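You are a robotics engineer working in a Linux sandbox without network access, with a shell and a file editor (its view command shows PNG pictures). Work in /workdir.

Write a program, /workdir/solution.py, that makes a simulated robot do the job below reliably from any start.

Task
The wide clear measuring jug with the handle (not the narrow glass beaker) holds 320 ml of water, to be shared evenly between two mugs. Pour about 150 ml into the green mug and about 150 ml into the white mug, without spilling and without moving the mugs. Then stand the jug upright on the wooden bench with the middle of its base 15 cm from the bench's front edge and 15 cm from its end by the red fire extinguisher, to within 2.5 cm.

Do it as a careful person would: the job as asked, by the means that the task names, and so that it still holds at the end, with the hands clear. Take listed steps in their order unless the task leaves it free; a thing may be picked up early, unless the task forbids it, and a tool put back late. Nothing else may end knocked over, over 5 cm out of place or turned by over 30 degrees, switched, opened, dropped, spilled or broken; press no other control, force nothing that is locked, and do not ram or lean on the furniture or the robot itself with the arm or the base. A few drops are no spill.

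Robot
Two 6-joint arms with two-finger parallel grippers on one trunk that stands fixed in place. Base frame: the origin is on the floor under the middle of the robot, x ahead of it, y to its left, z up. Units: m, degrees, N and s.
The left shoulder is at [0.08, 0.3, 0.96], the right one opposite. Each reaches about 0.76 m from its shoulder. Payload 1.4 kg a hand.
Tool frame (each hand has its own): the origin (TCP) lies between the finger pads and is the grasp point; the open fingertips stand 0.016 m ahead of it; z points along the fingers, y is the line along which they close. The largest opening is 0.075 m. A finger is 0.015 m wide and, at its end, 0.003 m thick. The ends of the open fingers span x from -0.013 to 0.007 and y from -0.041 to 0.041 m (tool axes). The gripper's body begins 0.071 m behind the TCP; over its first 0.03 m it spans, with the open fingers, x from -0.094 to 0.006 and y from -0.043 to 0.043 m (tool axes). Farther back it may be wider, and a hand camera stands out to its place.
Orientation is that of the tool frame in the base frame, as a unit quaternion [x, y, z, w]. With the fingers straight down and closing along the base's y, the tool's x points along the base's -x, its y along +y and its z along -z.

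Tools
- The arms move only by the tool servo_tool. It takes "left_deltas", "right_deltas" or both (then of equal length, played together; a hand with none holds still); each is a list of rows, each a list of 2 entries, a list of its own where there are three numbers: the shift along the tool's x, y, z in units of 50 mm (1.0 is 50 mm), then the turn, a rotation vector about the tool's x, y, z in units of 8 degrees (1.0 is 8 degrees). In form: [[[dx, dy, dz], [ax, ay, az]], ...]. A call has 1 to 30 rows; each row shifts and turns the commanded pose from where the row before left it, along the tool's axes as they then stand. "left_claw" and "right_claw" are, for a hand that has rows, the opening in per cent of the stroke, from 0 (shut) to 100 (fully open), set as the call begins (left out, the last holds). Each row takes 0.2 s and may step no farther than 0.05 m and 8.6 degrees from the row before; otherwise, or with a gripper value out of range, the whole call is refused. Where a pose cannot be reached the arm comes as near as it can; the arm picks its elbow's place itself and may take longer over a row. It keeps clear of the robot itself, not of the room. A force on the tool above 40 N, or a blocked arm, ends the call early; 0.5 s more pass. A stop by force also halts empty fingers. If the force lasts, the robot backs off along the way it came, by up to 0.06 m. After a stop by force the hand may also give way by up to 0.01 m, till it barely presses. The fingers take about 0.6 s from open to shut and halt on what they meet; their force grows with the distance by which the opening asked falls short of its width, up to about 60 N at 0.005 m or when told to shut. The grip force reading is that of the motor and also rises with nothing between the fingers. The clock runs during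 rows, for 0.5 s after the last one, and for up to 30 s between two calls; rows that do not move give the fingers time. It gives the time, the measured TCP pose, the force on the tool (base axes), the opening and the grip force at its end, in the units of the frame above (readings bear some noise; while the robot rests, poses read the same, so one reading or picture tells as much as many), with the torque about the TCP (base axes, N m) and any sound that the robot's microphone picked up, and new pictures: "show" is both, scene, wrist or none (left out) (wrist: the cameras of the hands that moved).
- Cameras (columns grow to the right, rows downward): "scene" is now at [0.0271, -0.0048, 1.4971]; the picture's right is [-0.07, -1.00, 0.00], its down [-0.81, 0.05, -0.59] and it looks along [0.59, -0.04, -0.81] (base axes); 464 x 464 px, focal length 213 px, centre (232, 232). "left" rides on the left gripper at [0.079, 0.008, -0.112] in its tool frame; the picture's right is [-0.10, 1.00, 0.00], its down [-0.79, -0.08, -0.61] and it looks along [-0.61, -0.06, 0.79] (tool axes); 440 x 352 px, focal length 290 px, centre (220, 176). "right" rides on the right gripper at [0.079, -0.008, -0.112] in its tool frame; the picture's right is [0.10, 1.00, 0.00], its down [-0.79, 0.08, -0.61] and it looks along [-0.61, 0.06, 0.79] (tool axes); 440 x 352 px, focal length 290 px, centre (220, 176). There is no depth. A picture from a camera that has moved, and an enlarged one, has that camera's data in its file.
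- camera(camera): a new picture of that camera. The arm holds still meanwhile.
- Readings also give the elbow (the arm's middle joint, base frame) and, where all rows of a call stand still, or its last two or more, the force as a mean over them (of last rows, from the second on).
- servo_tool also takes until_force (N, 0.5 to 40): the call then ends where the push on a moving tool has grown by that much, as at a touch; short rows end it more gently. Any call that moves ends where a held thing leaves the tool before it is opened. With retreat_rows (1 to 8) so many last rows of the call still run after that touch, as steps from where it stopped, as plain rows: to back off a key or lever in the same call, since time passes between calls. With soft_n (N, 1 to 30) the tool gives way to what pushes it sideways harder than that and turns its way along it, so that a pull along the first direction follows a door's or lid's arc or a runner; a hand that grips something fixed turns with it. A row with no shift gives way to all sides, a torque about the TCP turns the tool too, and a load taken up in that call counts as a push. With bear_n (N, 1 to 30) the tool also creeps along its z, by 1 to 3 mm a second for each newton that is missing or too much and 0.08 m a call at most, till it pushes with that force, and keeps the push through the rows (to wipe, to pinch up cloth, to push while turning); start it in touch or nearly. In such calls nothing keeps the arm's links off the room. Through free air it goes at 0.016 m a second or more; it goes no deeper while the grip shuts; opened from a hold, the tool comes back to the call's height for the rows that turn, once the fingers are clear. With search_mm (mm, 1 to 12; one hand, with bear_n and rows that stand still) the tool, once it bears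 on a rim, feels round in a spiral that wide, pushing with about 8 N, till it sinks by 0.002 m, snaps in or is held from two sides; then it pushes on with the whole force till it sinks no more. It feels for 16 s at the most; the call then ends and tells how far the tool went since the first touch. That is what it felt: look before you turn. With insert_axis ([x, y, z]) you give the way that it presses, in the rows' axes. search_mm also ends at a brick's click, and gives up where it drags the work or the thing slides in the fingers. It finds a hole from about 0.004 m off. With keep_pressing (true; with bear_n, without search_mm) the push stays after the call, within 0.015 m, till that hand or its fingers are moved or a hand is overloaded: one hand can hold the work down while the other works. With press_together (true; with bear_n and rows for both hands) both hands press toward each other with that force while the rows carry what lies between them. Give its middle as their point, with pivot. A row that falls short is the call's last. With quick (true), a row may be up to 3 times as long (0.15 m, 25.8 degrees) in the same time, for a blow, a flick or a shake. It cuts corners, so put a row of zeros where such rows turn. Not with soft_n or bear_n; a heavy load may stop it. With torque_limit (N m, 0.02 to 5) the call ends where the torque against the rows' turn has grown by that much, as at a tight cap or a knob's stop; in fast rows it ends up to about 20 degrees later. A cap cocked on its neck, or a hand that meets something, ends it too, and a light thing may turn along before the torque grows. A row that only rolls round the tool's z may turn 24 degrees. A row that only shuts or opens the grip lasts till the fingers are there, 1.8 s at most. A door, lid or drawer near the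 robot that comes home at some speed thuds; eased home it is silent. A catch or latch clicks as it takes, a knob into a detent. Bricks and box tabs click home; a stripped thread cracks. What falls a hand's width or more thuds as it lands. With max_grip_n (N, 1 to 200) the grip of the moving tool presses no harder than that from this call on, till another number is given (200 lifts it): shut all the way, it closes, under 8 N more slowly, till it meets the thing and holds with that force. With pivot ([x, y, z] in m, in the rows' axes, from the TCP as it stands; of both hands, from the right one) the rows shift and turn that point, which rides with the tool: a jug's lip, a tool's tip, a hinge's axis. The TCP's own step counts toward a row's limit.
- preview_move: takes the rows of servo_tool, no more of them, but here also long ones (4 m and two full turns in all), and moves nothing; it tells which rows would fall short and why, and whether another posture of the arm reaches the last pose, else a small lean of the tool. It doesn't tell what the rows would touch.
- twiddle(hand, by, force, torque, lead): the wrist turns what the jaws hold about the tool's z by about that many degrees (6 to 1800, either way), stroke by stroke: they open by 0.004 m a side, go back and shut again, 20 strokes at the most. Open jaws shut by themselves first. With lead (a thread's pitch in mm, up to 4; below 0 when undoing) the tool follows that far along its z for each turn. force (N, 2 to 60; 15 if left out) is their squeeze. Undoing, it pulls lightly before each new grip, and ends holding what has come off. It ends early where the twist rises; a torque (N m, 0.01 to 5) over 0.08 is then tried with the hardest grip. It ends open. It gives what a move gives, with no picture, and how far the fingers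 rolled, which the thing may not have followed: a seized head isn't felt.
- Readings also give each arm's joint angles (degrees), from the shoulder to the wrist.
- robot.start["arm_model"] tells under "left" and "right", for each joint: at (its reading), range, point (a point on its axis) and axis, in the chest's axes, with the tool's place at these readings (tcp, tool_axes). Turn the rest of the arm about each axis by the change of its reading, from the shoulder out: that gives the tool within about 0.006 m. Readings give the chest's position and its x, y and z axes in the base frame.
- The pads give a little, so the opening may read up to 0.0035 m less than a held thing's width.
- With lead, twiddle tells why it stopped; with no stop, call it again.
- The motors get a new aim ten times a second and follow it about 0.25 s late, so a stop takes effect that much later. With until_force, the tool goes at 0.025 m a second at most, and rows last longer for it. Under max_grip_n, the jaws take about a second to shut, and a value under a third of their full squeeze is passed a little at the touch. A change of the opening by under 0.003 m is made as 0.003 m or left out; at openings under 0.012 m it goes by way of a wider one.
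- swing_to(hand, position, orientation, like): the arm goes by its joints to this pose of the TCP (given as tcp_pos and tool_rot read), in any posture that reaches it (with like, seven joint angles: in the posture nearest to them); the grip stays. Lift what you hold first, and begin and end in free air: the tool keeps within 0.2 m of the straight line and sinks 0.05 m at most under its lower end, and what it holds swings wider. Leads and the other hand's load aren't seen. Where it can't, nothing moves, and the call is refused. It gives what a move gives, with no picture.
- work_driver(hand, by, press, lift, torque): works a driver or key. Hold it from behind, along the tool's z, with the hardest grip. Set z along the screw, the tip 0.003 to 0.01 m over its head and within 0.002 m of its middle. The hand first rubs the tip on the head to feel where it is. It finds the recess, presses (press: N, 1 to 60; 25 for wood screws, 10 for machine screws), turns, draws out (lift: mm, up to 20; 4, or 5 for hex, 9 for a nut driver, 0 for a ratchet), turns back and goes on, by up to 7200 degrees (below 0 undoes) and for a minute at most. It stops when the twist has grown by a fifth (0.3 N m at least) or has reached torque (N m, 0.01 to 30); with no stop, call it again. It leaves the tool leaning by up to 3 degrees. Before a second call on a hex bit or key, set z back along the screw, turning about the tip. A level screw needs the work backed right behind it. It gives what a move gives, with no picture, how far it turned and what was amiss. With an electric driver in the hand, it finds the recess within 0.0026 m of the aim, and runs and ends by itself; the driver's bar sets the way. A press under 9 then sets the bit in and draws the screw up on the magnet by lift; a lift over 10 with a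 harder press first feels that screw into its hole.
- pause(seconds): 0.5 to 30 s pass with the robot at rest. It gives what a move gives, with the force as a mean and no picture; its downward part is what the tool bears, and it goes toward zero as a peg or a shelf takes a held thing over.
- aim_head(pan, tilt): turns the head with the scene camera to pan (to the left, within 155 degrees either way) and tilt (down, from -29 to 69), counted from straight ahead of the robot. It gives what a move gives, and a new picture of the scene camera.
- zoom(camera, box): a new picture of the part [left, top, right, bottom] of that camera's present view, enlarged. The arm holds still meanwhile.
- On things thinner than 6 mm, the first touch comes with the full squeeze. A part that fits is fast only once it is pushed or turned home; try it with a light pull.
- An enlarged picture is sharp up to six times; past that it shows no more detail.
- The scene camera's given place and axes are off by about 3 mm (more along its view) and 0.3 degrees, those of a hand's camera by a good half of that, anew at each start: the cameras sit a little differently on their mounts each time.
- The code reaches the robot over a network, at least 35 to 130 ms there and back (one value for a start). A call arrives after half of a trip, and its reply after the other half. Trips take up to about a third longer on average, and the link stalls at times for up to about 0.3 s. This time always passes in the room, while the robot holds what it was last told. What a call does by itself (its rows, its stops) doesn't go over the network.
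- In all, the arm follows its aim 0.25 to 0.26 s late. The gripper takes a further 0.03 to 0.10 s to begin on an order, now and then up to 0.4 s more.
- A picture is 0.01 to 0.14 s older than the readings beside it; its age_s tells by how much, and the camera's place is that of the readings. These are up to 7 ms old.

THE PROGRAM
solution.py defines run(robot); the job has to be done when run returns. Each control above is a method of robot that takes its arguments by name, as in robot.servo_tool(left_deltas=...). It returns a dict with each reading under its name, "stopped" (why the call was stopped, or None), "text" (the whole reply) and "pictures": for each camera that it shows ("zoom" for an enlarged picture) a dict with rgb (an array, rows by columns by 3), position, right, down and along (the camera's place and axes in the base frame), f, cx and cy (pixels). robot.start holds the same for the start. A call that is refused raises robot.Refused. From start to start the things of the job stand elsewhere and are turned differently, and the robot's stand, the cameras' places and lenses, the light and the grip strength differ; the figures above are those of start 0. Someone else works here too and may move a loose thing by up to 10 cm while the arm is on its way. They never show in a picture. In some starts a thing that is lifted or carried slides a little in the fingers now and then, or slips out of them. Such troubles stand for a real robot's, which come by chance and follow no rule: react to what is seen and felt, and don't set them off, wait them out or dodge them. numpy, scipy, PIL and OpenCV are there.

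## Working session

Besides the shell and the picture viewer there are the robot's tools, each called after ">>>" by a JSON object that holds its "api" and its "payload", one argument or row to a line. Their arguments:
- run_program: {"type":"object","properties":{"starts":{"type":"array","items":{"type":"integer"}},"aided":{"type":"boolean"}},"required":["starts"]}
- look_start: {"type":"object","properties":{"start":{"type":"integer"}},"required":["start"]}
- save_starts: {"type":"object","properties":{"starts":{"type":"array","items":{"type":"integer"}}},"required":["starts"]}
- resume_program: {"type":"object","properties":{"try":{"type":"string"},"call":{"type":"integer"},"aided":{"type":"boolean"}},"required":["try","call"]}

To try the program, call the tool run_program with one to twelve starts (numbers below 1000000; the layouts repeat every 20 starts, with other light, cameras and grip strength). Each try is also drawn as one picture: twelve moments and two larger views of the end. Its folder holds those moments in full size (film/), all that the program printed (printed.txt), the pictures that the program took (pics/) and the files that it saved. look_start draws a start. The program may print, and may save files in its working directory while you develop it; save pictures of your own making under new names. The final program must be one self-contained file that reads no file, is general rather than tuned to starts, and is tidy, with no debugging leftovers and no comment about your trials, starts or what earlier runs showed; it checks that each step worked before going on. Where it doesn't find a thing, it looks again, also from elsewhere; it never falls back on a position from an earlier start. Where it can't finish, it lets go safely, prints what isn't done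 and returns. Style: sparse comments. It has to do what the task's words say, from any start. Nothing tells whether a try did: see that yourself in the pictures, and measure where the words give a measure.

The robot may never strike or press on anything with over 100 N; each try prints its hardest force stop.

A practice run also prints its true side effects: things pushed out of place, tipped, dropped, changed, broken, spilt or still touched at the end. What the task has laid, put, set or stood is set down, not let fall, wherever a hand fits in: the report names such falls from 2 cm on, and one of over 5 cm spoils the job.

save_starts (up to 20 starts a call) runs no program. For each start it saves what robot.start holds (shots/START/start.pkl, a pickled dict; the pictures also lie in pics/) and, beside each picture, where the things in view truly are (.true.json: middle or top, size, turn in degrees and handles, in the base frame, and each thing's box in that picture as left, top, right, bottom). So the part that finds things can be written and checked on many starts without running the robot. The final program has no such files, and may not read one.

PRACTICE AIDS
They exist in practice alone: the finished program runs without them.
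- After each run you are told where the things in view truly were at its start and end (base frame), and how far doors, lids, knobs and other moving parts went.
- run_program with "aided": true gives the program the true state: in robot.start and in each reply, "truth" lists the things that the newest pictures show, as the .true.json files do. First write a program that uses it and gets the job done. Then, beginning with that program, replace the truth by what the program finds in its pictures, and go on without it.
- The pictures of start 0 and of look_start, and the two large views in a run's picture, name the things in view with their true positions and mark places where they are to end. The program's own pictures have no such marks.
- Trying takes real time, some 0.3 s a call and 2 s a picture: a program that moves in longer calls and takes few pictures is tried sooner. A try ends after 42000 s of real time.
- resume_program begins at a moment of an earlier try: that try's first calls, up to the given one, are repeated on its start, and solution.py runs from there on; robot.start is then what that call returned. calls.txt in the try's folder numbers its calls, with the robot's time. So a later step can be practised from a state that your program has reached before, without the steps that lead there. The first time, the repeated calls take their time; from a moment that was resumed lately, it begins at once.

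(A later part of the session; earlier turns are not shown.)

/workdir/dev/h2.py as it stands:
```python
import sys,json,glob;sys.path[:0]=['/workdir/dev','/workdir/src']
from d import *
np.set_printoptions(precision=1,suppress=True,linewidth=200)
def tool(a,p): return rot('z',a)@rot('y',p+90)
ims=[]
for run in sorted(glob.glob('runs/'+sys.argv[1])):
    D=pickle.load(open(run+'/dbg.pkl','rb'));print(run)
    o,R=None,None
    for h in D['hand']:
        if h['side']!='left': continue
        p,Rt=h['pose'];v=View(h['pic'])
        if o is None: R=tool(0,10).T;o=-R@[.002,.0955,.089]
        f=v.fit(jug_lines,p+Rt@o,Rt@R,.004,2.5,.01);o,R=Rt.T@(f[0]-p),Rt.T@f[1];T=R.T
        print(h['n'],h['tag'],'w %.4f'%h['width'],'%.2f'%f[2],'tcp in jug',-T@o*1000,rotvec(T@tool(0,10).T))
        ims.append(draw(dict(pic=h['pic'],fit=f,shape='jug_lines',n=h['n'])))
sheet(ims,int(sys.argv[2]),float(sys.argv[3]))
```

>>> {"api": "run_program", "payload": {
  "starts": [2014,3018,7010,8801,6206]
}}

```text
start 2014: the program ran to its end; ended at 370 s after 180 calls; force stops 0; side effects: none; picture: runs/021_start2014/film.png
truly, at the start (base frame, m): measuring jug middle [0.603, 0.257, 0.932], turned 90.0 degrees; mug middle [0.574, 0.085, 0.907], turned -113.0 degrees; mug middle [0.584, -0.078, 0.907], turned -122.0 degrees; wash bench top [0.79, 0.16, 0.86], turned -90.0 degrees; teaspoon middle [0.66, 0.5, 0.867], turned -180.0 degrees; nozzle rig hood middle [0.789, 0.321, 1.051], turned to -0.0 degrees (shut 0.0, open 100.0)
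truly, at the end (base frame, m): measuring jug middle [0.645, -0.243, 0.932], turned 27.0 degrees; mug middle [0.574, 0.085, 0.907], turned -113.0 degrees; mug middle [0.584, -0.078, 0.907], turned -122.0 degrees; wash bench top [0.79, 0.16, 0.86], turned -90.0 degrees; lab beaker middle [0.58, 0.401, 0.907], turned 91.0 degrees; spray nozzle middle [0.56, 0.53, 0.875], turned 90.0 degrees; teaspoon middle [0.66, 0.5, 0.867], turned -180.0 degrees; spray nozzle middle [0.56, 0.65, 0.875], turned 90.0 degrees; nozzle rig hood middle [0.789, 0.321, 1.051], turned to -0.0 degrees (shut 0.0, open 100.0)
truly, parts that move: nozzle rig hood turns from 0 (shut) to 100 (open) degrees: -0 at the start, -0 to -0 on the way, -0 at the end; nozzle rig pump button slides from 0 (shut) to 4 (open) mm: -0 at the start, -0 to -0 on the way, -0 at the end; ultrasonic bath start button slides from 0 (shut) to 4 (open) mm: -0 at the start, -0 to -0 on the way, -0 at the end; kettle lid turns from 0 (shut) to 82 (open) degrees: -0 at the start, -0 to -0 on the way, -0 at the end; kettle switch turns from 0 (shut) to 14 (open) degrees: 0 at the start, 0 to 0 on the way, 0 at the end
PUT BACK off 4 yaw 0
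Done: the green mug holds about 147 ml.
Done: the white mug holds about 157 ml.
Done: the jug stands 4 mm from its place.
WATERS g182 108 g161 147 w16 134 w5 158
FINAL [147, 157] time 365.6 widths 97 97 97 97 97 97 97 97 97 97 97 97 97 97 79 79 79 79

start 3018: the program ran to its end; ended at 357 s after 174 calls; force stops 0; side effects: none; picture: runs/021_start3018/film.png
truly, at the start (base frame, m): measuring jug middle [0.603, 0.25, 0.932], turned 90.0 degrees; mug middle [0.581, 0.078, 0.907], turned 170.0 degrees; mug middle [0.569, -0.066, 0.907], turned 167.0 degrees; wash bench top [0.79, 0.16, 0.86], turned -90.0 degrees; lab beaker middle [0.58, 0.4, 0.907], turned 90.0 degrees; teaspoon middle [0.66, 0.5, 0.867], turned -180.0 degrees; nozzle rig hood middle [0.789, 0.321, 1.051], turned to -0.0 degrees (shut 0.0, open 100.0)
truly, at the end (base frame, m): measuring jug middle [0.631, -0.243, 0.932], turned 18.0 degrees; mug middle [0.581, 0.078, 0.907], turned 170.0 degrees; mug middle [0.569, -0.066, 0.907], turned 167.0 degrees; wash bench top [0.79, 0.16, 0.86], turned -90.0 degrees; lab beaker middle [0.58, 0.4, 0.907], turned 90.0 degrees; spray nozzle middle [0.56, 0.53, 0.875], turned 90.0 degrees; teaspoon middle [0.66, 0.5, 0.867], turned -180.0 degrees; nozzle rig hood middle [0.789, 0.321, 1.051], turned to -0.0 degrees (shut 0.0, open 100.0)
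truly, parts that move: nozzle rig hood turns from 0 (shut) to 100 (open) degrees: -0 at the start, -0 to -0 on the way, -0 at the end; nozzle rig pump button slides from 0 (shut) to 4 (open) mm: -0 at the start, -0 to -0 on the way, -0 at the end; ultrasonic bath start button slides from 0 (shut) to 4 (open) mm: -0 at the start, -0 to -0 on the way, -0 at the end; kettle lid turns from 0 (shut) to 82 (open) degrees: -0 at the start, -0 to -0 on the way, -0 at the end; kettle switch turns from 0 (shut) to 14 (open) degrees: 0 at the start, 0 to 0 on the way, 0 at the end
PUT BACK off 3 yaw 1
Done: the green mug holds about 151 ml.
Done: the white mug holds about 146 ml.
Done: the jug stands 9 mm from its place.
WATERS g182 130 g183 151 w12 146
FINAL [151, 145] time 352.1 widths 99 99 99 99 96 96 99 96 96 96 94 94 94 75 73 86 83

start 7010: the program ran to its end; ended at 390 s after 182 calls; force stops 0; side effects: spilled 7 ml or g; something was spilt; picture: runs/021_start7010/film.png
truly, at the start (base frame, m): measuring jug middle [0.652, 0.246, 0.932], turned 90.0 degrees; mug middle [0.623, 0.078, 0.907], turned -5.0 degrees; mug middle [0.651, -0.072, 0.907], turned -100.0 degrees; wash bench top [0.84, 0.16, 0.86], turned -90.0 degrees; lab beaker middle [0.63, 0.4, 0.907], turned 90.0 degrees; teaspoon middle [0.71, 0.5, 0.867], turned -180.0 degrees
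truly, at the end (base frame, m): measuring jug middle [0.684, -0.241, 0.932], turned 24.0 degrees; mug middle [0.623, 0.078, 0.907], turned -5.0 degrees; mug middle [0.651, -0.072, 0.907], turned -100.0 degrees; wash bench top [0.84, 0.16, 0.86], turned -90.0 degrees; lab beaker middle [0.63, 0.4, 0.907], turned 90.0 degrees; spray nozzle middle [0.61, 0.53, 0.875], turned 90.0 degrees; spray nozzle middle [0.61, 0.59, 0.875], turned 90.0 degrees; teaspoon middle [0.71, 0.5, 0.867], turned -180.0 degrees; spray nozzle middle [0.61, 0.65, 0.875], turned 90.0 degrees
truly, parts that move: nozzle rig hood turns from 0 (shut) to 100 (open) degrees: -0 at the start, -0 to -0 on the way, -0 at the end; nozzle rig pump button slides from 0 (shut) to 4 (open) mm: -0 at the start, -0 to -0 on the way, -0 at the end; ultrasonic bath start button slides from 0 (shut) to 4 (open) mm: -0 at the start, -0 to -0 on the way, -0 at the end; kettle lid turns from 0 (shut) to 82 (open) degrees: -0 at the start, -0 to -0 on the way, -0 at the end; kettle switch turns from 0 (shut) to 14 (open) degrees: 0 at the start, 0 to 0 on the way, 0 at the end
PUT BACK off 5 yaw 1
Trouble: the jug in the hand was not found
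Done: the green mug holds about 147 ml.
Done: the white mug holds about 140 ml.
Done: the jug stands 11 mm from its place.
WATERS g182 105 g158 147 w16 140
FINAL [147, 140] time 385.6 widths 97 97 97 97 97 94 97 97 94 94 94 94 94 74 70 94 94

start 8801: the program ran to its end; ended at 357 s after 172 calls; force stops 0; side effects: none; picture: runs/021_start8801/film.png
truly, at the start (base frame, m): measuring jug middle [0.586, 0.199, 0.932], turned 90.0 degrees; mug middle [0.6, 0.016, 0.907], turned 164.0 degrees; mug middle [0.548, -0.116, 0.907], turned 162.0 degrees; wash bench top [0.79, 0.11, 0.86], turned -90.0 degrees; lab beaker middle [0.58, 0.35, 0.907], turned 90.0 degrees; spray nozzle middle [0.56, 0.48, 0.875], turned 90.0 degrees; teaspoon middle [0.66, 0.45, 0.867], turned -180.0 degrees; kettle switch middle [0.803, -0.227, 0.898], turned to 0.0 degrees (shut 0.0, open 14.0); nozzle rig hood middle [0.789, 0.271, 1.051], turned to -0.0 degrees (shut 0.0, open 100.0)
truly, at the end (base frame, m): measuring jug middle [0.646, -0.291, 0.932], turned 24.0 degrees; mug middle [0.6, 0.016, 0.907], turned 164.0 degrees; mug middle [0.548, -0.116, 0.907], turned 162.0 degrees; wash bench top [0.79, 0.11, 0.86], turned -90.0 degrees; lab beaker middle [0.58, 0.35, 0.907], turned 90.0 degrees; spray nozzle middle [0.56, 0.48, 0.875], turned 90.0 degrees; teaspoon middle [0.66, 0.45, 0.867], turned -180.0 degrees; nozzle rig hood middle [0.789, 0.271, 1.051], turned to -0.0 degrees (shut 0.0, open 100.0)
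truly, parts that move: kettle switch turns from 0 (shut) to 14 (open) degrees: 0 at the start, 0 to 0 on the way, 0 at the end; nozzle rig hood turns from 0 (shut) to 100 (open) degrees: -0 at the start, -0 to -0 on the way, -0 at the end; ultrasonic bath start button slides from 0 (shut) to 4 (open) mm: -0 at the start, -0 to -0 on the way, -0 at the end; nozzle rig pump button slides from 0 (shut) to 4 (open) mm: -0 at the start, -0 to -0 on the way, -0 at the end; kettle lid turns from 0 (shut) to 82 (open) degrees: -0 at the start, -0 to -0 on the way, -0 at the end
STOPPED 39 stopped in row 6 (left hand): the arm was blocked; the comma
STOPPED 43 stopped in row 30 (left hand): the arm was blocked; the comm
PUT BACK off 2 yaw 0
Done: the green mug holds about 146 ml.
Done: the white mug holds about 151 ml.
Done: the jug stands 2 mm from its place.
WATERS g182 108 g161 146 w17 151
FINAL [146, 151] time 352.2 widths 108 99 96 96 96 96 93 93 90 90 87 84 84 75 75 84 84

start 6206: the program ran to its end; ended at 303 s after 142 calls; force stops 1, the hardest at 45 N; side effects: none; picture: runs/021_start6206/film.png
truly, at the start (base frame, m): measuring jug middle [0.589, 0.241, 0.932], turned 90.0 degrees; mug middle [0.577, 0.065, 0.907], turned -16.0 degrees; mug middle [0.604, -0.106, 0.907], turned 174.0 degrees; wash bench top [0.79, 0.16, 0.86], turned -90.0 degrees; lab beaker middle [0.58, 0.4, 0.907], turned 90.0 degrees; teaspoon middle [0.66, 0.5, 0.867], turned -180.0 degrees; kettle switch middle [0.803, -0.177, 0.898], turned to 0.0 degrees (shut 0.0, open 14.0); nozzle rig hood middle [0.789, 0.321, 1.051], turned to -0.0 degrees (shut 0.0, open 100.0)
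truly, at the end (base frame, m): measuring jug middle [0.64, -0.243, 0.932], turned 27.0 degrees; mug middle [0.577, 0.065, 0.907], turned -16.0 degrees; mug middle [0.604, -0.106, 0.907], turned 175.0 degrees; wash bench top [0.79, 0.16, 0.86], turned -90.0 degrees; lab beaker middle [0.58, 0.4, 0.907], turned 90.0 degrees; spray nozzle middle [0.56, 0.53, 0.875], turned 90.0 degrees; teaspoon middle [0.66, 0.5, 0.867], turned -180.0 degrees; nozzle rig hood middle [0.789, 0.321, 1.051], turned to -0.0 degrees (shut 0.0, open 100.0)
truly, parts that move: kettle switch turns from 0 (shut) to 14 (open) degrees: 0 at the start, 0 to 0 on the way, 0 at the end; nozzle rig hood turns from 0 (shut) to 100 (open) degrees: -0 at the start, -0 to -0 on the way, -0 at the end; nozzle rig pump button slides from 0 (shut) to 4 (open) mm: -0 at the start, -0 to -0 on the way, -0 at the end; ultrasonic bath start button slides from 0 (shut) to 4 (open) mm: -0 at the start, -0 to -0 on the way, -0 at the end; ultrasonic bath timer dial turns from 0 (shut) to 90 (open) degrees: 0 at the start, 0 to 0 on the way, 0 at the end; kettle lid turns from 0 (shut) to 82 (open) degrees: -0 at the start, -0 to -0 on the way, -0 at the end
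STOPPED 57 stopped in row 5 (left hand): the force on the tool passed i
Trouble: stopped in row 5 (left hand): the force on the tool passed its limit at 45 N (the readings are from after the stop); the commanded pose is now the measured one
Done: the green mug holds about 152 ml.
Done: the white mug holds about 143 ml.
Done: the jug stands 3 mm from its place.
WATERS g182 119 g173 152 w11 143
FINAL [151, 143] time 297.9 widths 92 97 97 97 97 97 97 95 95 92 92 76 76 89 89
```

```bash
cd /workdir; awk '$1>=24 && $1<=120' runs/021_start7010/dbg.txt | grep -v "find_mug" | cut -c1-175; echo ======; awk '$1>=46 && $1<=64' runs/021_start6206/dbg.txt | grep -v "find_mug" | cut -c1-175; python3 dev/d.py '021_start*' puddle 5 0.8
```

```text
 24   45.9 left 6 err [2.  0.3 5.7] [ 0.1 -1.1 -0.2] w 0.0300 
 25   46.9 left 2 err [ 0.8 -0.4 -0.7] [0.1 0.2 0.1] w 0.0300 
 26   48.7 left 6 err [-1.4  0.2 -0.2] [0.2 0.1 0.3] w 0.0179 
 27   50.9 left 7 err [ 1.5 -2.9  3.3] [-1.4 -0.7 -0.4] w 0.0097 
 29   54.6 left 15 err [-4.1 -0.3 -5.7] [-0.4 -0.2  0.1] w 0.0097 tilt 0.4 base z 50 lead 69
 30   54.6 FIT sight<<lambda><search jug score 1.39 at [649.4 236.6 909.8] moved [ 0.9 -1.9 -6.9] [ 2.3  0.5 -0.7] tilt 1.9 yaw 0.2 
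 32   60.0 left 10 err [ 5.6 -0.5 -1.8] [-0.  0. -0.] w 0.0097 tilt 1.9 base z 125 lead 70
 35   68.5 left 20 err [5.  1.6 4.5] [-0.9  0.2  0.1] w 0.0097 tilt 36.0 base z 112 lip [ 4.5 26.3 94.3] lead 66
 36   68.5 FIT sight<<lambda><search jug score 1.33 at [638.8 255.3 976.8] moved [5.2 6.4 1.1] [-0.3 -1.   1.3] tilt 35.9 yaw -8.2 
 39   75.2 left 6 err [-0.1 -1.8  4.1] [ 0.2 -0.4 -0.2] w 0.0097 tilt 45.3 base z 111 lip [-0.9 24.  69.4] lead 61
 40   75.2 FIT sight<<lambda><search jug score 1.14 at [628.7 257.9 979.3] moved [-3.6  0.6  2.3] [ 0.8 -0.   0.2] tilt 46.1 yaw -9.6 
 43   86.8 left 30 err [ 0.5 -4.   5.8] [ 0.6 -2.  -0.2] w 0.0097 tilt 56.4 base z 121 lip [ 2.  20.8 49.6] lead 55
 43   86.8 TIP green 182
 46   90.6 WATER 104.87028976764414
 47   98.8 left 30 err [ 1.4 -4.   9.6] [ 0.5 -2.6  0.1] w 0.0094 tilt 58.2 base z 129 lip [ 4.7 20.4 52.6] lead 52
 47   98.8 TIP green 158.16028976764414
 50  102.5 WATER 147.20325077476664
 51  105.9 left 5 err [2.5 0.1 1.7] [ 0.1 -0.   0.1] w 0.0097 tilt 58.3 base z 169 lip [ 7.5 20.6 92.4] lead 50
 52  112.5 left 30 err [-9.   3.2 20.8] [-0.3 -1.7 -0.2] w 0.0097 tilt 1.8 base z 161 lead 30
 53  114.7 left 8 err [-2.9  0.4  1.4] [-0.4 -0.  -0.1] w 0.0097 tilt 0.4 base z 62 lead 29
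 54  114.7 FIT sight<put_down<put_back jug score 1.42 at [622.1 222.5 928.8] moved [-0.9 -9.3  3.6] [-0.6 -0.5 -2. ] tilt 1.2 yaw -1.4 
 55  118.8 left 5 err [-5.1 -1.9 -8.2] [-0.6  0.9 -0.3] w 0.0097 tilt 1.1 base z 18 lead 39
 56  118.8 FIT sight<put_down<put_back jug score 1.38 at [640.7 229.4 879.5] moved [-4.8 -1.  -2.1] [-0.2  0.7 -1.4] tilt 1.8 yaw -1.1 
 57  123.2 left 5 err [ 1.1  1.8 -0.3] [0.2 0.3 0.1] w 0.0097 tilt 0.3 base z 3 lead 38
 58  125.4 left 8 err [-1.5  0.8 -4. ] [0.3 0.7 0.1] w 0.0097 tilt 1.2 base z -2 lead 4
 59  127.6 left 7 err [0.  0.1 0.1] [0.  0.  0.2] w 0.0335 
 60  130.6 left 12 err [ 2.7 -0.3 -0.4] [ 0.  -0.1  0. ] w 0.0335 
 61  133.0 left 9 err [-1.6 -2.  -1.4] [-1.  -0.9  0. ] w 0.0335 
 62  133.0 FIT finder<search<find_jug jug score 1.52 at [652.8 238.8 862.8] moved [ 0.8  5.  -1.2] [0.1 0.1 0.2] tilt 0.1 yaw 0.8 
 63  133.0 FIT finder<search<find_jug jug score 1.52 at [653.4 238.9 862.4] moved [ 0.7 -0.  -0.5] [0.1 0.  0.1] tilt 0.1 yaw 0.9 
 64  141.5 left 14 err [-1.7  2.1  6.6] [ 0.5 -0.4 -0.2] w 0.0296 
 65  142.5 left 2 err [-0.2  1.1  1. ] [ 0.3  0.1 -0.2] w 0.0296 
 66  142.5 FIT finder<search<find_jug jug score 1.51 at [652.4 238.5 863. ] moved [-0.9 -0.5  0.6] [ 0.   0.1 -0.1] tilt 0.1 yaw 0.8 
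 67  142.5 FIT hand_error<g<take_by_handle jug score 0.68 at [651.1 232.1 842.9] moved [ 11.6  -1.3 -18.4] [-1.9  4.3  1.7] tilt 4.7 yaw 2.4 
 67  142.5 HANDERR [-6.8  1.4 14.5] [ 2.  -4.2  0. ]
 68  148.9 left 6 err [ 2.1 -1.2  4.6] [-0.1 -0.   0.3] w 0.0296 
 69  149.9 left 2 err [ 0.8 -1.7 -0.6] [-0.2 -0.3 -0. ] w 0.0296 
 70  149.9 FIT finder<search<find_jug jug score 1.54 at [652.1 238.4 863.2] moved [-0.  -0.1  0.2] [-0.   0.1 -0. ] tilt 0.1 yaw 0.7 
 71  149.9 FIT hand_error<g<take_by_handle jug score 0.69 at [657.7 232.7 841.9] moved [ 3.2 -1.3 -4.5] [ 0.2 -1.6  1.3] tilt 3.2 yaw 2.0 
 71  149.9 HANDERR [-8.   2.4 20.9] [ 1.9 -2.6  0. ]
 72  156.1 left 4 err [-4.3  1.4 -5.8] [-0.2  1.1 -0.1] w 0.0296 
 73  157.1 left 2 err [1.1 0.3 0. ] [ 0.  -0.4 -0.2] w 0.0296 
 74  157.1 FIT finder<search<find_jug jug score 1.48 at [650.  238.1 864.8] moved [-1.5 -0.6  1.4] [0.1 0.2 0.1] tilt 0.2 yaw 0.8 
 75  161.2 left 5 err [ 0.2 -0.   3.6] [ 0.2 -0.8  0.1] w 0.0296 
 76  162.3 left 2 err [ 0.4  0.4 -0.3] [ 0.1  0.  -0. ] w 0.0296 
 77  164.1 left 6 err [0.2 0.  0.8] [-0.1 -0.2  0.1] w 0.0175 
 78  166.3 left 7 err [ 1.3 -1.5  1.7] [-0.6  0.1 -0. ] w 0.0097 
 80  170.0 left 15 err [-3.  -0.9 -1.5] [-0.5 -0.1  0.1] w 0.0097 tilt 0.5 base z 55 lead 47
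 81  170.0 FIT sight<<lambda><search jug score 1.32 at [648.9 240.9 914.9] moved [ 1.7 -0.2 -6.4] [ 1.8  0.3 -0.6] tilt 1.3 yaw 0.3 
 83  175.3 left 9 err [ 5.4  0.3 -1.1] [-0.  -0.  -0.3] w 0.0094 tilt 1.3 base z 125 lead 47
 86  185.6 left 29 err [ 5. -2. 11.] [ 1.5 -0.9  0.1] w 0.0094 tilt 57.0 base z 172 lip [ 7.2 25.5 96.4] lead 36
 87  185.6 FIT sight<<lambda><search jug score 0.26 at [ 702.1  131.3 1058.4] moved [12.4  2.  28. ] [-1.7  2.2  2.3] tilt 54.8 yaw -9.9 
 87  185.6 FIT sight<<lambda><search jug score 0.34 at [ 702.6  150.7 1022. ] moved [30.2 26.8 21. ] [-14.7  -9.5  11.5] tilt 46.0 yaw 2.8 
 89  190.9 FIT sight<<lambda><search jug score 0.16 at [ 699.8  126.8 1034.9] moved [ 4.9 -3.  -7.5] [ 2.2 -0.5  0.8] tilt 59.3 yaw -12.1 
 89  190.9 FIT sight<<lambda><search jug score 0.37 at [ 660.8  149.2 1049.3] moved [-7.3 25.3 49.3] [-14.9  -9.5  13.2] tilt 45.6 yaw 4.5 
 91  196.0 FIT sight<<lambda><search jug score 0.16 at [ 707.9  123.6 1033.4] moved [  8.4  -5.4 -12.9] [ 3.3 -1.7 -0.8] tilt 60.7 yaw -14.0 
 91  196.0 FIT sight<<lambda><search jug score 0.27 at [ 705.9  167.7 1059.1] moved [12.  37.6 15.8] [ 0.7 -8.   2. ] tilt 60.4 yaw -11.1 
 93  203.6 left 9 err [ 0.  -4.8 -6.1] [0.9 0.3 0.1] w 0.0094 tilt 43.2 base z 186 lip [  7.1  21.5 147.8] lead 43
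 96  209.5 left 8 err [ 3.9  3.3 -3.3] [-0.9  0.6 -0.2] w 0.0094 tilt 54.4 base z 157 lip [ 3.  27.2 88.8] lead 46
 97  209.5 FIT sight<<lambda><search jug score 0.30 at [ 687.3  133.6 1025.8] moved [21.6  2.6 15.9] [-3.4  5.3  8.9] tilt 49.9 yaw -3.0 
 97  209.5 FIT sight<<lambda><search jug score 0.63 at [ 676.8  150.8 1016.6] moved [40.  18.7 -1.1] [-0.5 12.3 18.2] tilt 52.8 yaw 5.9 
100  218.6 left 13 err [ 3.5 -5.5 -4.9] [-0.3  0.9  0. ] w 0.0094 tilt 59.1 base z 151 lip [ 2.7 19.1 69.5] lead 52
101  218.6 FIT sight<<lambda><search jug score 1.04 at [ 689.2  118.7 1016.7] moved [ 1.8 -5.4  1.1] [-0.6 -3.1  2.1] tilt 59.4 yaw -10.8 
104  229.6 left 30 err [-4.7  0.2 14.7] [-0.1 -3.3 -0. ] w 0.0094 tilt 71.4 base z 184 lip [ 3.8 25.  69.1] lead 37
104  229.6 TIP white 15.796749225233356
107  233.3 WATER 140.46846152363352
108  240.8 left 25 err [-2.8  4.  15.5] [ 0.4 -1.6 -0.2] w 0.0094 tilt 1.7 base z 154 lead 21
109  243.8 left 12 err [-0.8  3.3  1.6] [ 0.2 -0.2 -0. ] w 0.0094 tilt 0.3 base z 101 lead 19
110  243.8 FIT sight<<lambda><search jug score 1.51 at [363.4  -4.5 968.2] moved [-20.5 -11.    0.4] [ 2.1 -0.3 -3.6] tilt 2.3 yaw -33.6 
112  248.2 left 3 err [-3.3 -1.7  5.7] [ 0.4 -1.  -0.4] w 0.0094 tilt 1.1 base z 104 lead 13
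113  248.2 FIT sight<<lambda><search jug score 1.49 at [375.5  -1.9 969. ] moved [-2.3 -0.5  1.1] [-0.2  0.  -0.3] tilt 1.0 yaw -30.7 
115  254.2 right 14 err [ 1.8  0.3 -0.2] [ 0.  -0.6  0.2] w 0.0601 
116  257.1 right 11 err [-2.3 -3.9 -1.1] [-0.6  0.4 -0.3] w 0.0601 
117  258.1 right 2 err [-0.6  0.1  0. ] [-0.   0.2  0.1] w 0.0601 
118  258.1 FIT hand_error<g<take_by_rim jug score 0.68 at [376.  -13.  954.4] moved [  6.5  -9.1 -12.4] [-0.8  2.2  0.3] tilt 1.4 yaw -30.4 
118  258.1 HANDERR [-8.2  8.2 10.2] [ 0.8 -2.2  0. ]
119  261.7 right 4 err [-0.9  1.6  0.5] [ 0.5 -0.2 -0.2] w 0.0601 
120  261.7 FIT hand_error<g<take_by_rim jug score 0.75 at [375.7 -13.2 956. ] moved [-0.6 -0.2  0.1] [ 0.1  0.3 -0.6] tilt 1.7 yaw -31.2 
120  261.7 HANDERR [-8.5  8.7 10.1] [ 0.8 -2.5  0. ]
======
 46   89.0 WATER 119.30198102007226
 47   97.2 left 30 err [-0.1 -1.8  1.6] [ 0.5 -1.2 -0.3] w 0.0097 tilt 56.9 base z 119 lip [ 1.9 23.1 45.5] lead 49
 47   97.2 TIP green 172.59198102007227
 50  100.8 WATER 152.01381452557604
 51  104.3 left 6 err [ 3.  -0.6  0.5] [-0.1 -0.4 -0. ] w 0.0097 tilt 57.0 base z 167 lip [ 5.4 22.4 94.5] lead 49
 52  110.9 left 30 err [-4.8  0.5 14.7] [ 0.4 -0.7 -0.8] w 0.0097 tilt 0.8 base z 153 lead 34
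 53  113.1 left 8 err [-3.6 -1.3  7.3] [-0.  -1.1  0.1] w 0.0097 tilt 1.1 base z 66 lead 27
 54  113.1 FIT sight<put_down<put_back jug score 1.44 at [539.  219.9 931.7] moved [ 3.  -4.1 -2.2] [ 0.5  6.9 -1.2] tilt 5.9 yaw -1.2 
 55  117.6 left 6 err [-4.5  1.3 -2.4] [-0.2  1.6  0.3] w 0.0097 tilt 1.6 base z 22 lead 30
 56  117.6 FIT sight<put_down<put_back jug score 1.48 at [576.9 226.  890. ] moved [0.2 0.9 1. ] [0.1 0.1 0.2] tilt 1.7 yaw 0.3 
 57  121.3 STOPPED stopped in row 5 (left hand): the force on the tool passed its limit at 45 N (the readings are from after the stop); the commanded pose is now the measured 
 58  124.5 left 13 err [  7.2   1.4 -26.6] [-0.1  1.7  0.2] w 0.0097 tilt 6.5 base z 103 lead 55
 61  134.9 left 30 err [ 6.9 -2.6  2.4] [ 1.3 -0.5  0.1] w 0.0097 tilt 57.4 base z 147 lip [11.1 24.7 70.3] lead 54
 62  134.9 FIT sight<<lambda><search jug score 0.98 at [ 686.2   67.5 1015.6] moved [5.6 2.9 1.9] [-0.4 -0.4 -1.2] tilt 57.2 yaw -19.5 
```

View /workdir/m.png

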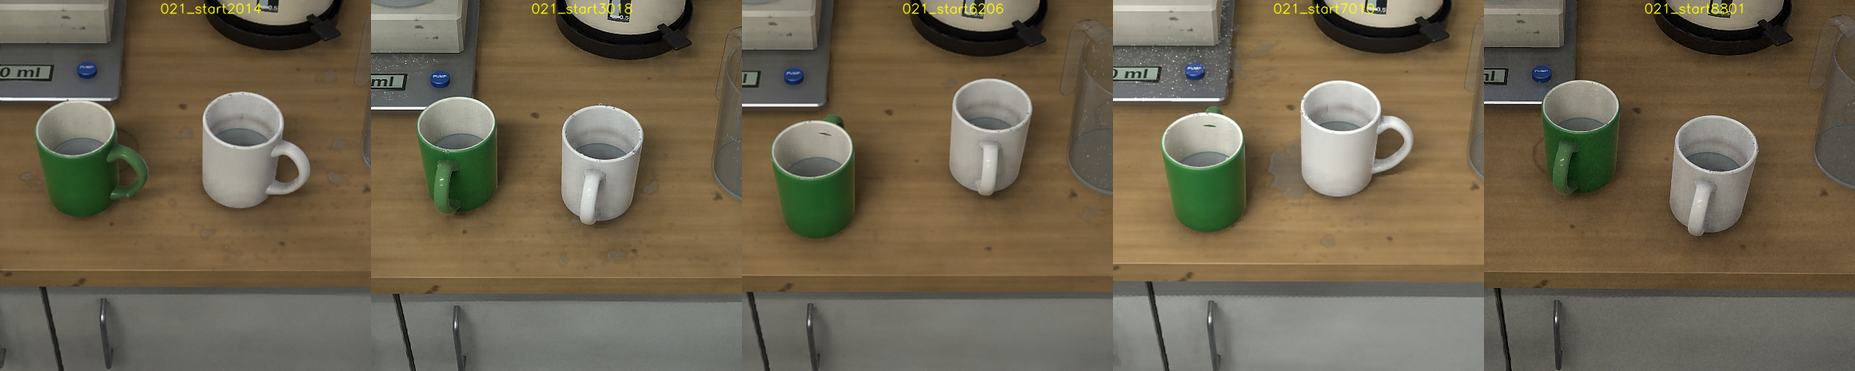

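```bash
cd /workdir && python3 dev/d.py '021_start7010' 81,84,85,87,94,95,97,99,101,103,107 4 1 && cp m.png m1.png && python3 dev/h2.py 021_start7010 5 0.8 && python3 dev/h2.py 021_start3018 5 0.8
```

```text
runs/021_start7010
28 grip w 0.0097 0.56 tcp in jug [ 1.6 94.5 93.8] [-0.7 -0.3 -1.9]
31 sight w 0.0097 0.61 tcp in jug [ 0.8 94.4 92.9] [-1.6 -0.4 -1.6]
37 sight w 0.0097 0.59 tcp in jug [ 2.2 94.4 90.7] [-3.  -1.2 -1.9]
41 sight w 0.0097 0.57 tcp in jug [ 2.3 95.  90.5] [-3.3 -1.1 -1.9]
44 tip w 0.0097 0.61 tcp in jug [ 0.9 94.8 90.2] [-2.8 -1.8 -1.6]
48 tip w 0.0094 0.57 tcp in jug [ 1.7 94.5 90.3] [-2.8 -1.5 -1.9]
79 grip w 0.0097 0.59 tcp in jug [ 2.3 94.3 90.3] [-1.  -1.2 -1.2]
82 sight w 0.0097 0.63 tcp in jug [ 3.9 93.7 92.2] [-1.1 -0.7 -1.7]
98 sight w 0.0094 0.19 tcp in jug [ 0.1 95.7 91.6] [-1.2 -0.3  1.3]
102 sight w 0.0094 0.18 tcp in jug [-1.8 95.6 98.8] [-0.6 -0.3  0.9]
105 tip w 0.0094 0.15 tcp in jug [-2.8 95.5 98.3] [-0.9  0.2  1.7]
111 sight w 0.0094 0.18 tcp in jug [ -7.4  95.6 101.4] [-1.6 -1.   1.6]
114 sight w 0.0094 0.25 tcp in jug [ -8.2  96.  107.4] [-1.2 -2.2 -0.1]
runs/021_start3018
29 grip w 0.0099 0.54 tcp in jug [ 3.  93.5 92.7] [-0.7 -0.2 -0.1]
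32 sight w 0.0099 0.56 tcp in jug [ 2.  93.2 92.9] [-2.1 -2.   2.4]
38 sight w 0.0099 0.54 tcp in jug [ 1.6 93.6 91.9] [-2.6 -2.4  2.6]
42 sight w 0.0099 0.51 tcp in jug [ 2.  94.2 92.1] [-2.6 -3.   2.8]
45 tip w 0.0096 0.54 tcp in jug [ 1.9 93.7 92. ] [-2.4 -3.1  2.5]
49 tip w 0.0096 0.52 tcp in jug [ 2.  93.7 91.7] [-2.4 -3.2  2.3]
82 grip w 0.0099 0.53 tcp in jug [ 1.  93.5 89.7] [-1.8 -1.3  1. ]
85 sight w 0.0096 0.16 tcp in jug [ 3.6 92.4 88. ] [-0.8 -1.8 -0. ]
91 sight w 0.0096 0.17 tcp in jug [ 3.2 94.9 85.2] [-2.1 -0.3  0.7]
95 sight w 0.0096 0.15 tcp in jug [-0.  93.9 85.5] [-2.7 -0.7  2.3]
98 tip w 0.0094 0.15 tcp in jug [ 0.2 93.5 85. ] [-2.8 -2.4  3. ]
104 sight w 0.0094 0.19 tcp in jug [ 1.8 93.  87.7] [-0.7 -2.3  0.2]
107 sight w 0.0094 0.24 tcp in jug [ 0.  92.6 88.9] [-0.  -5.6 -2.1]
```

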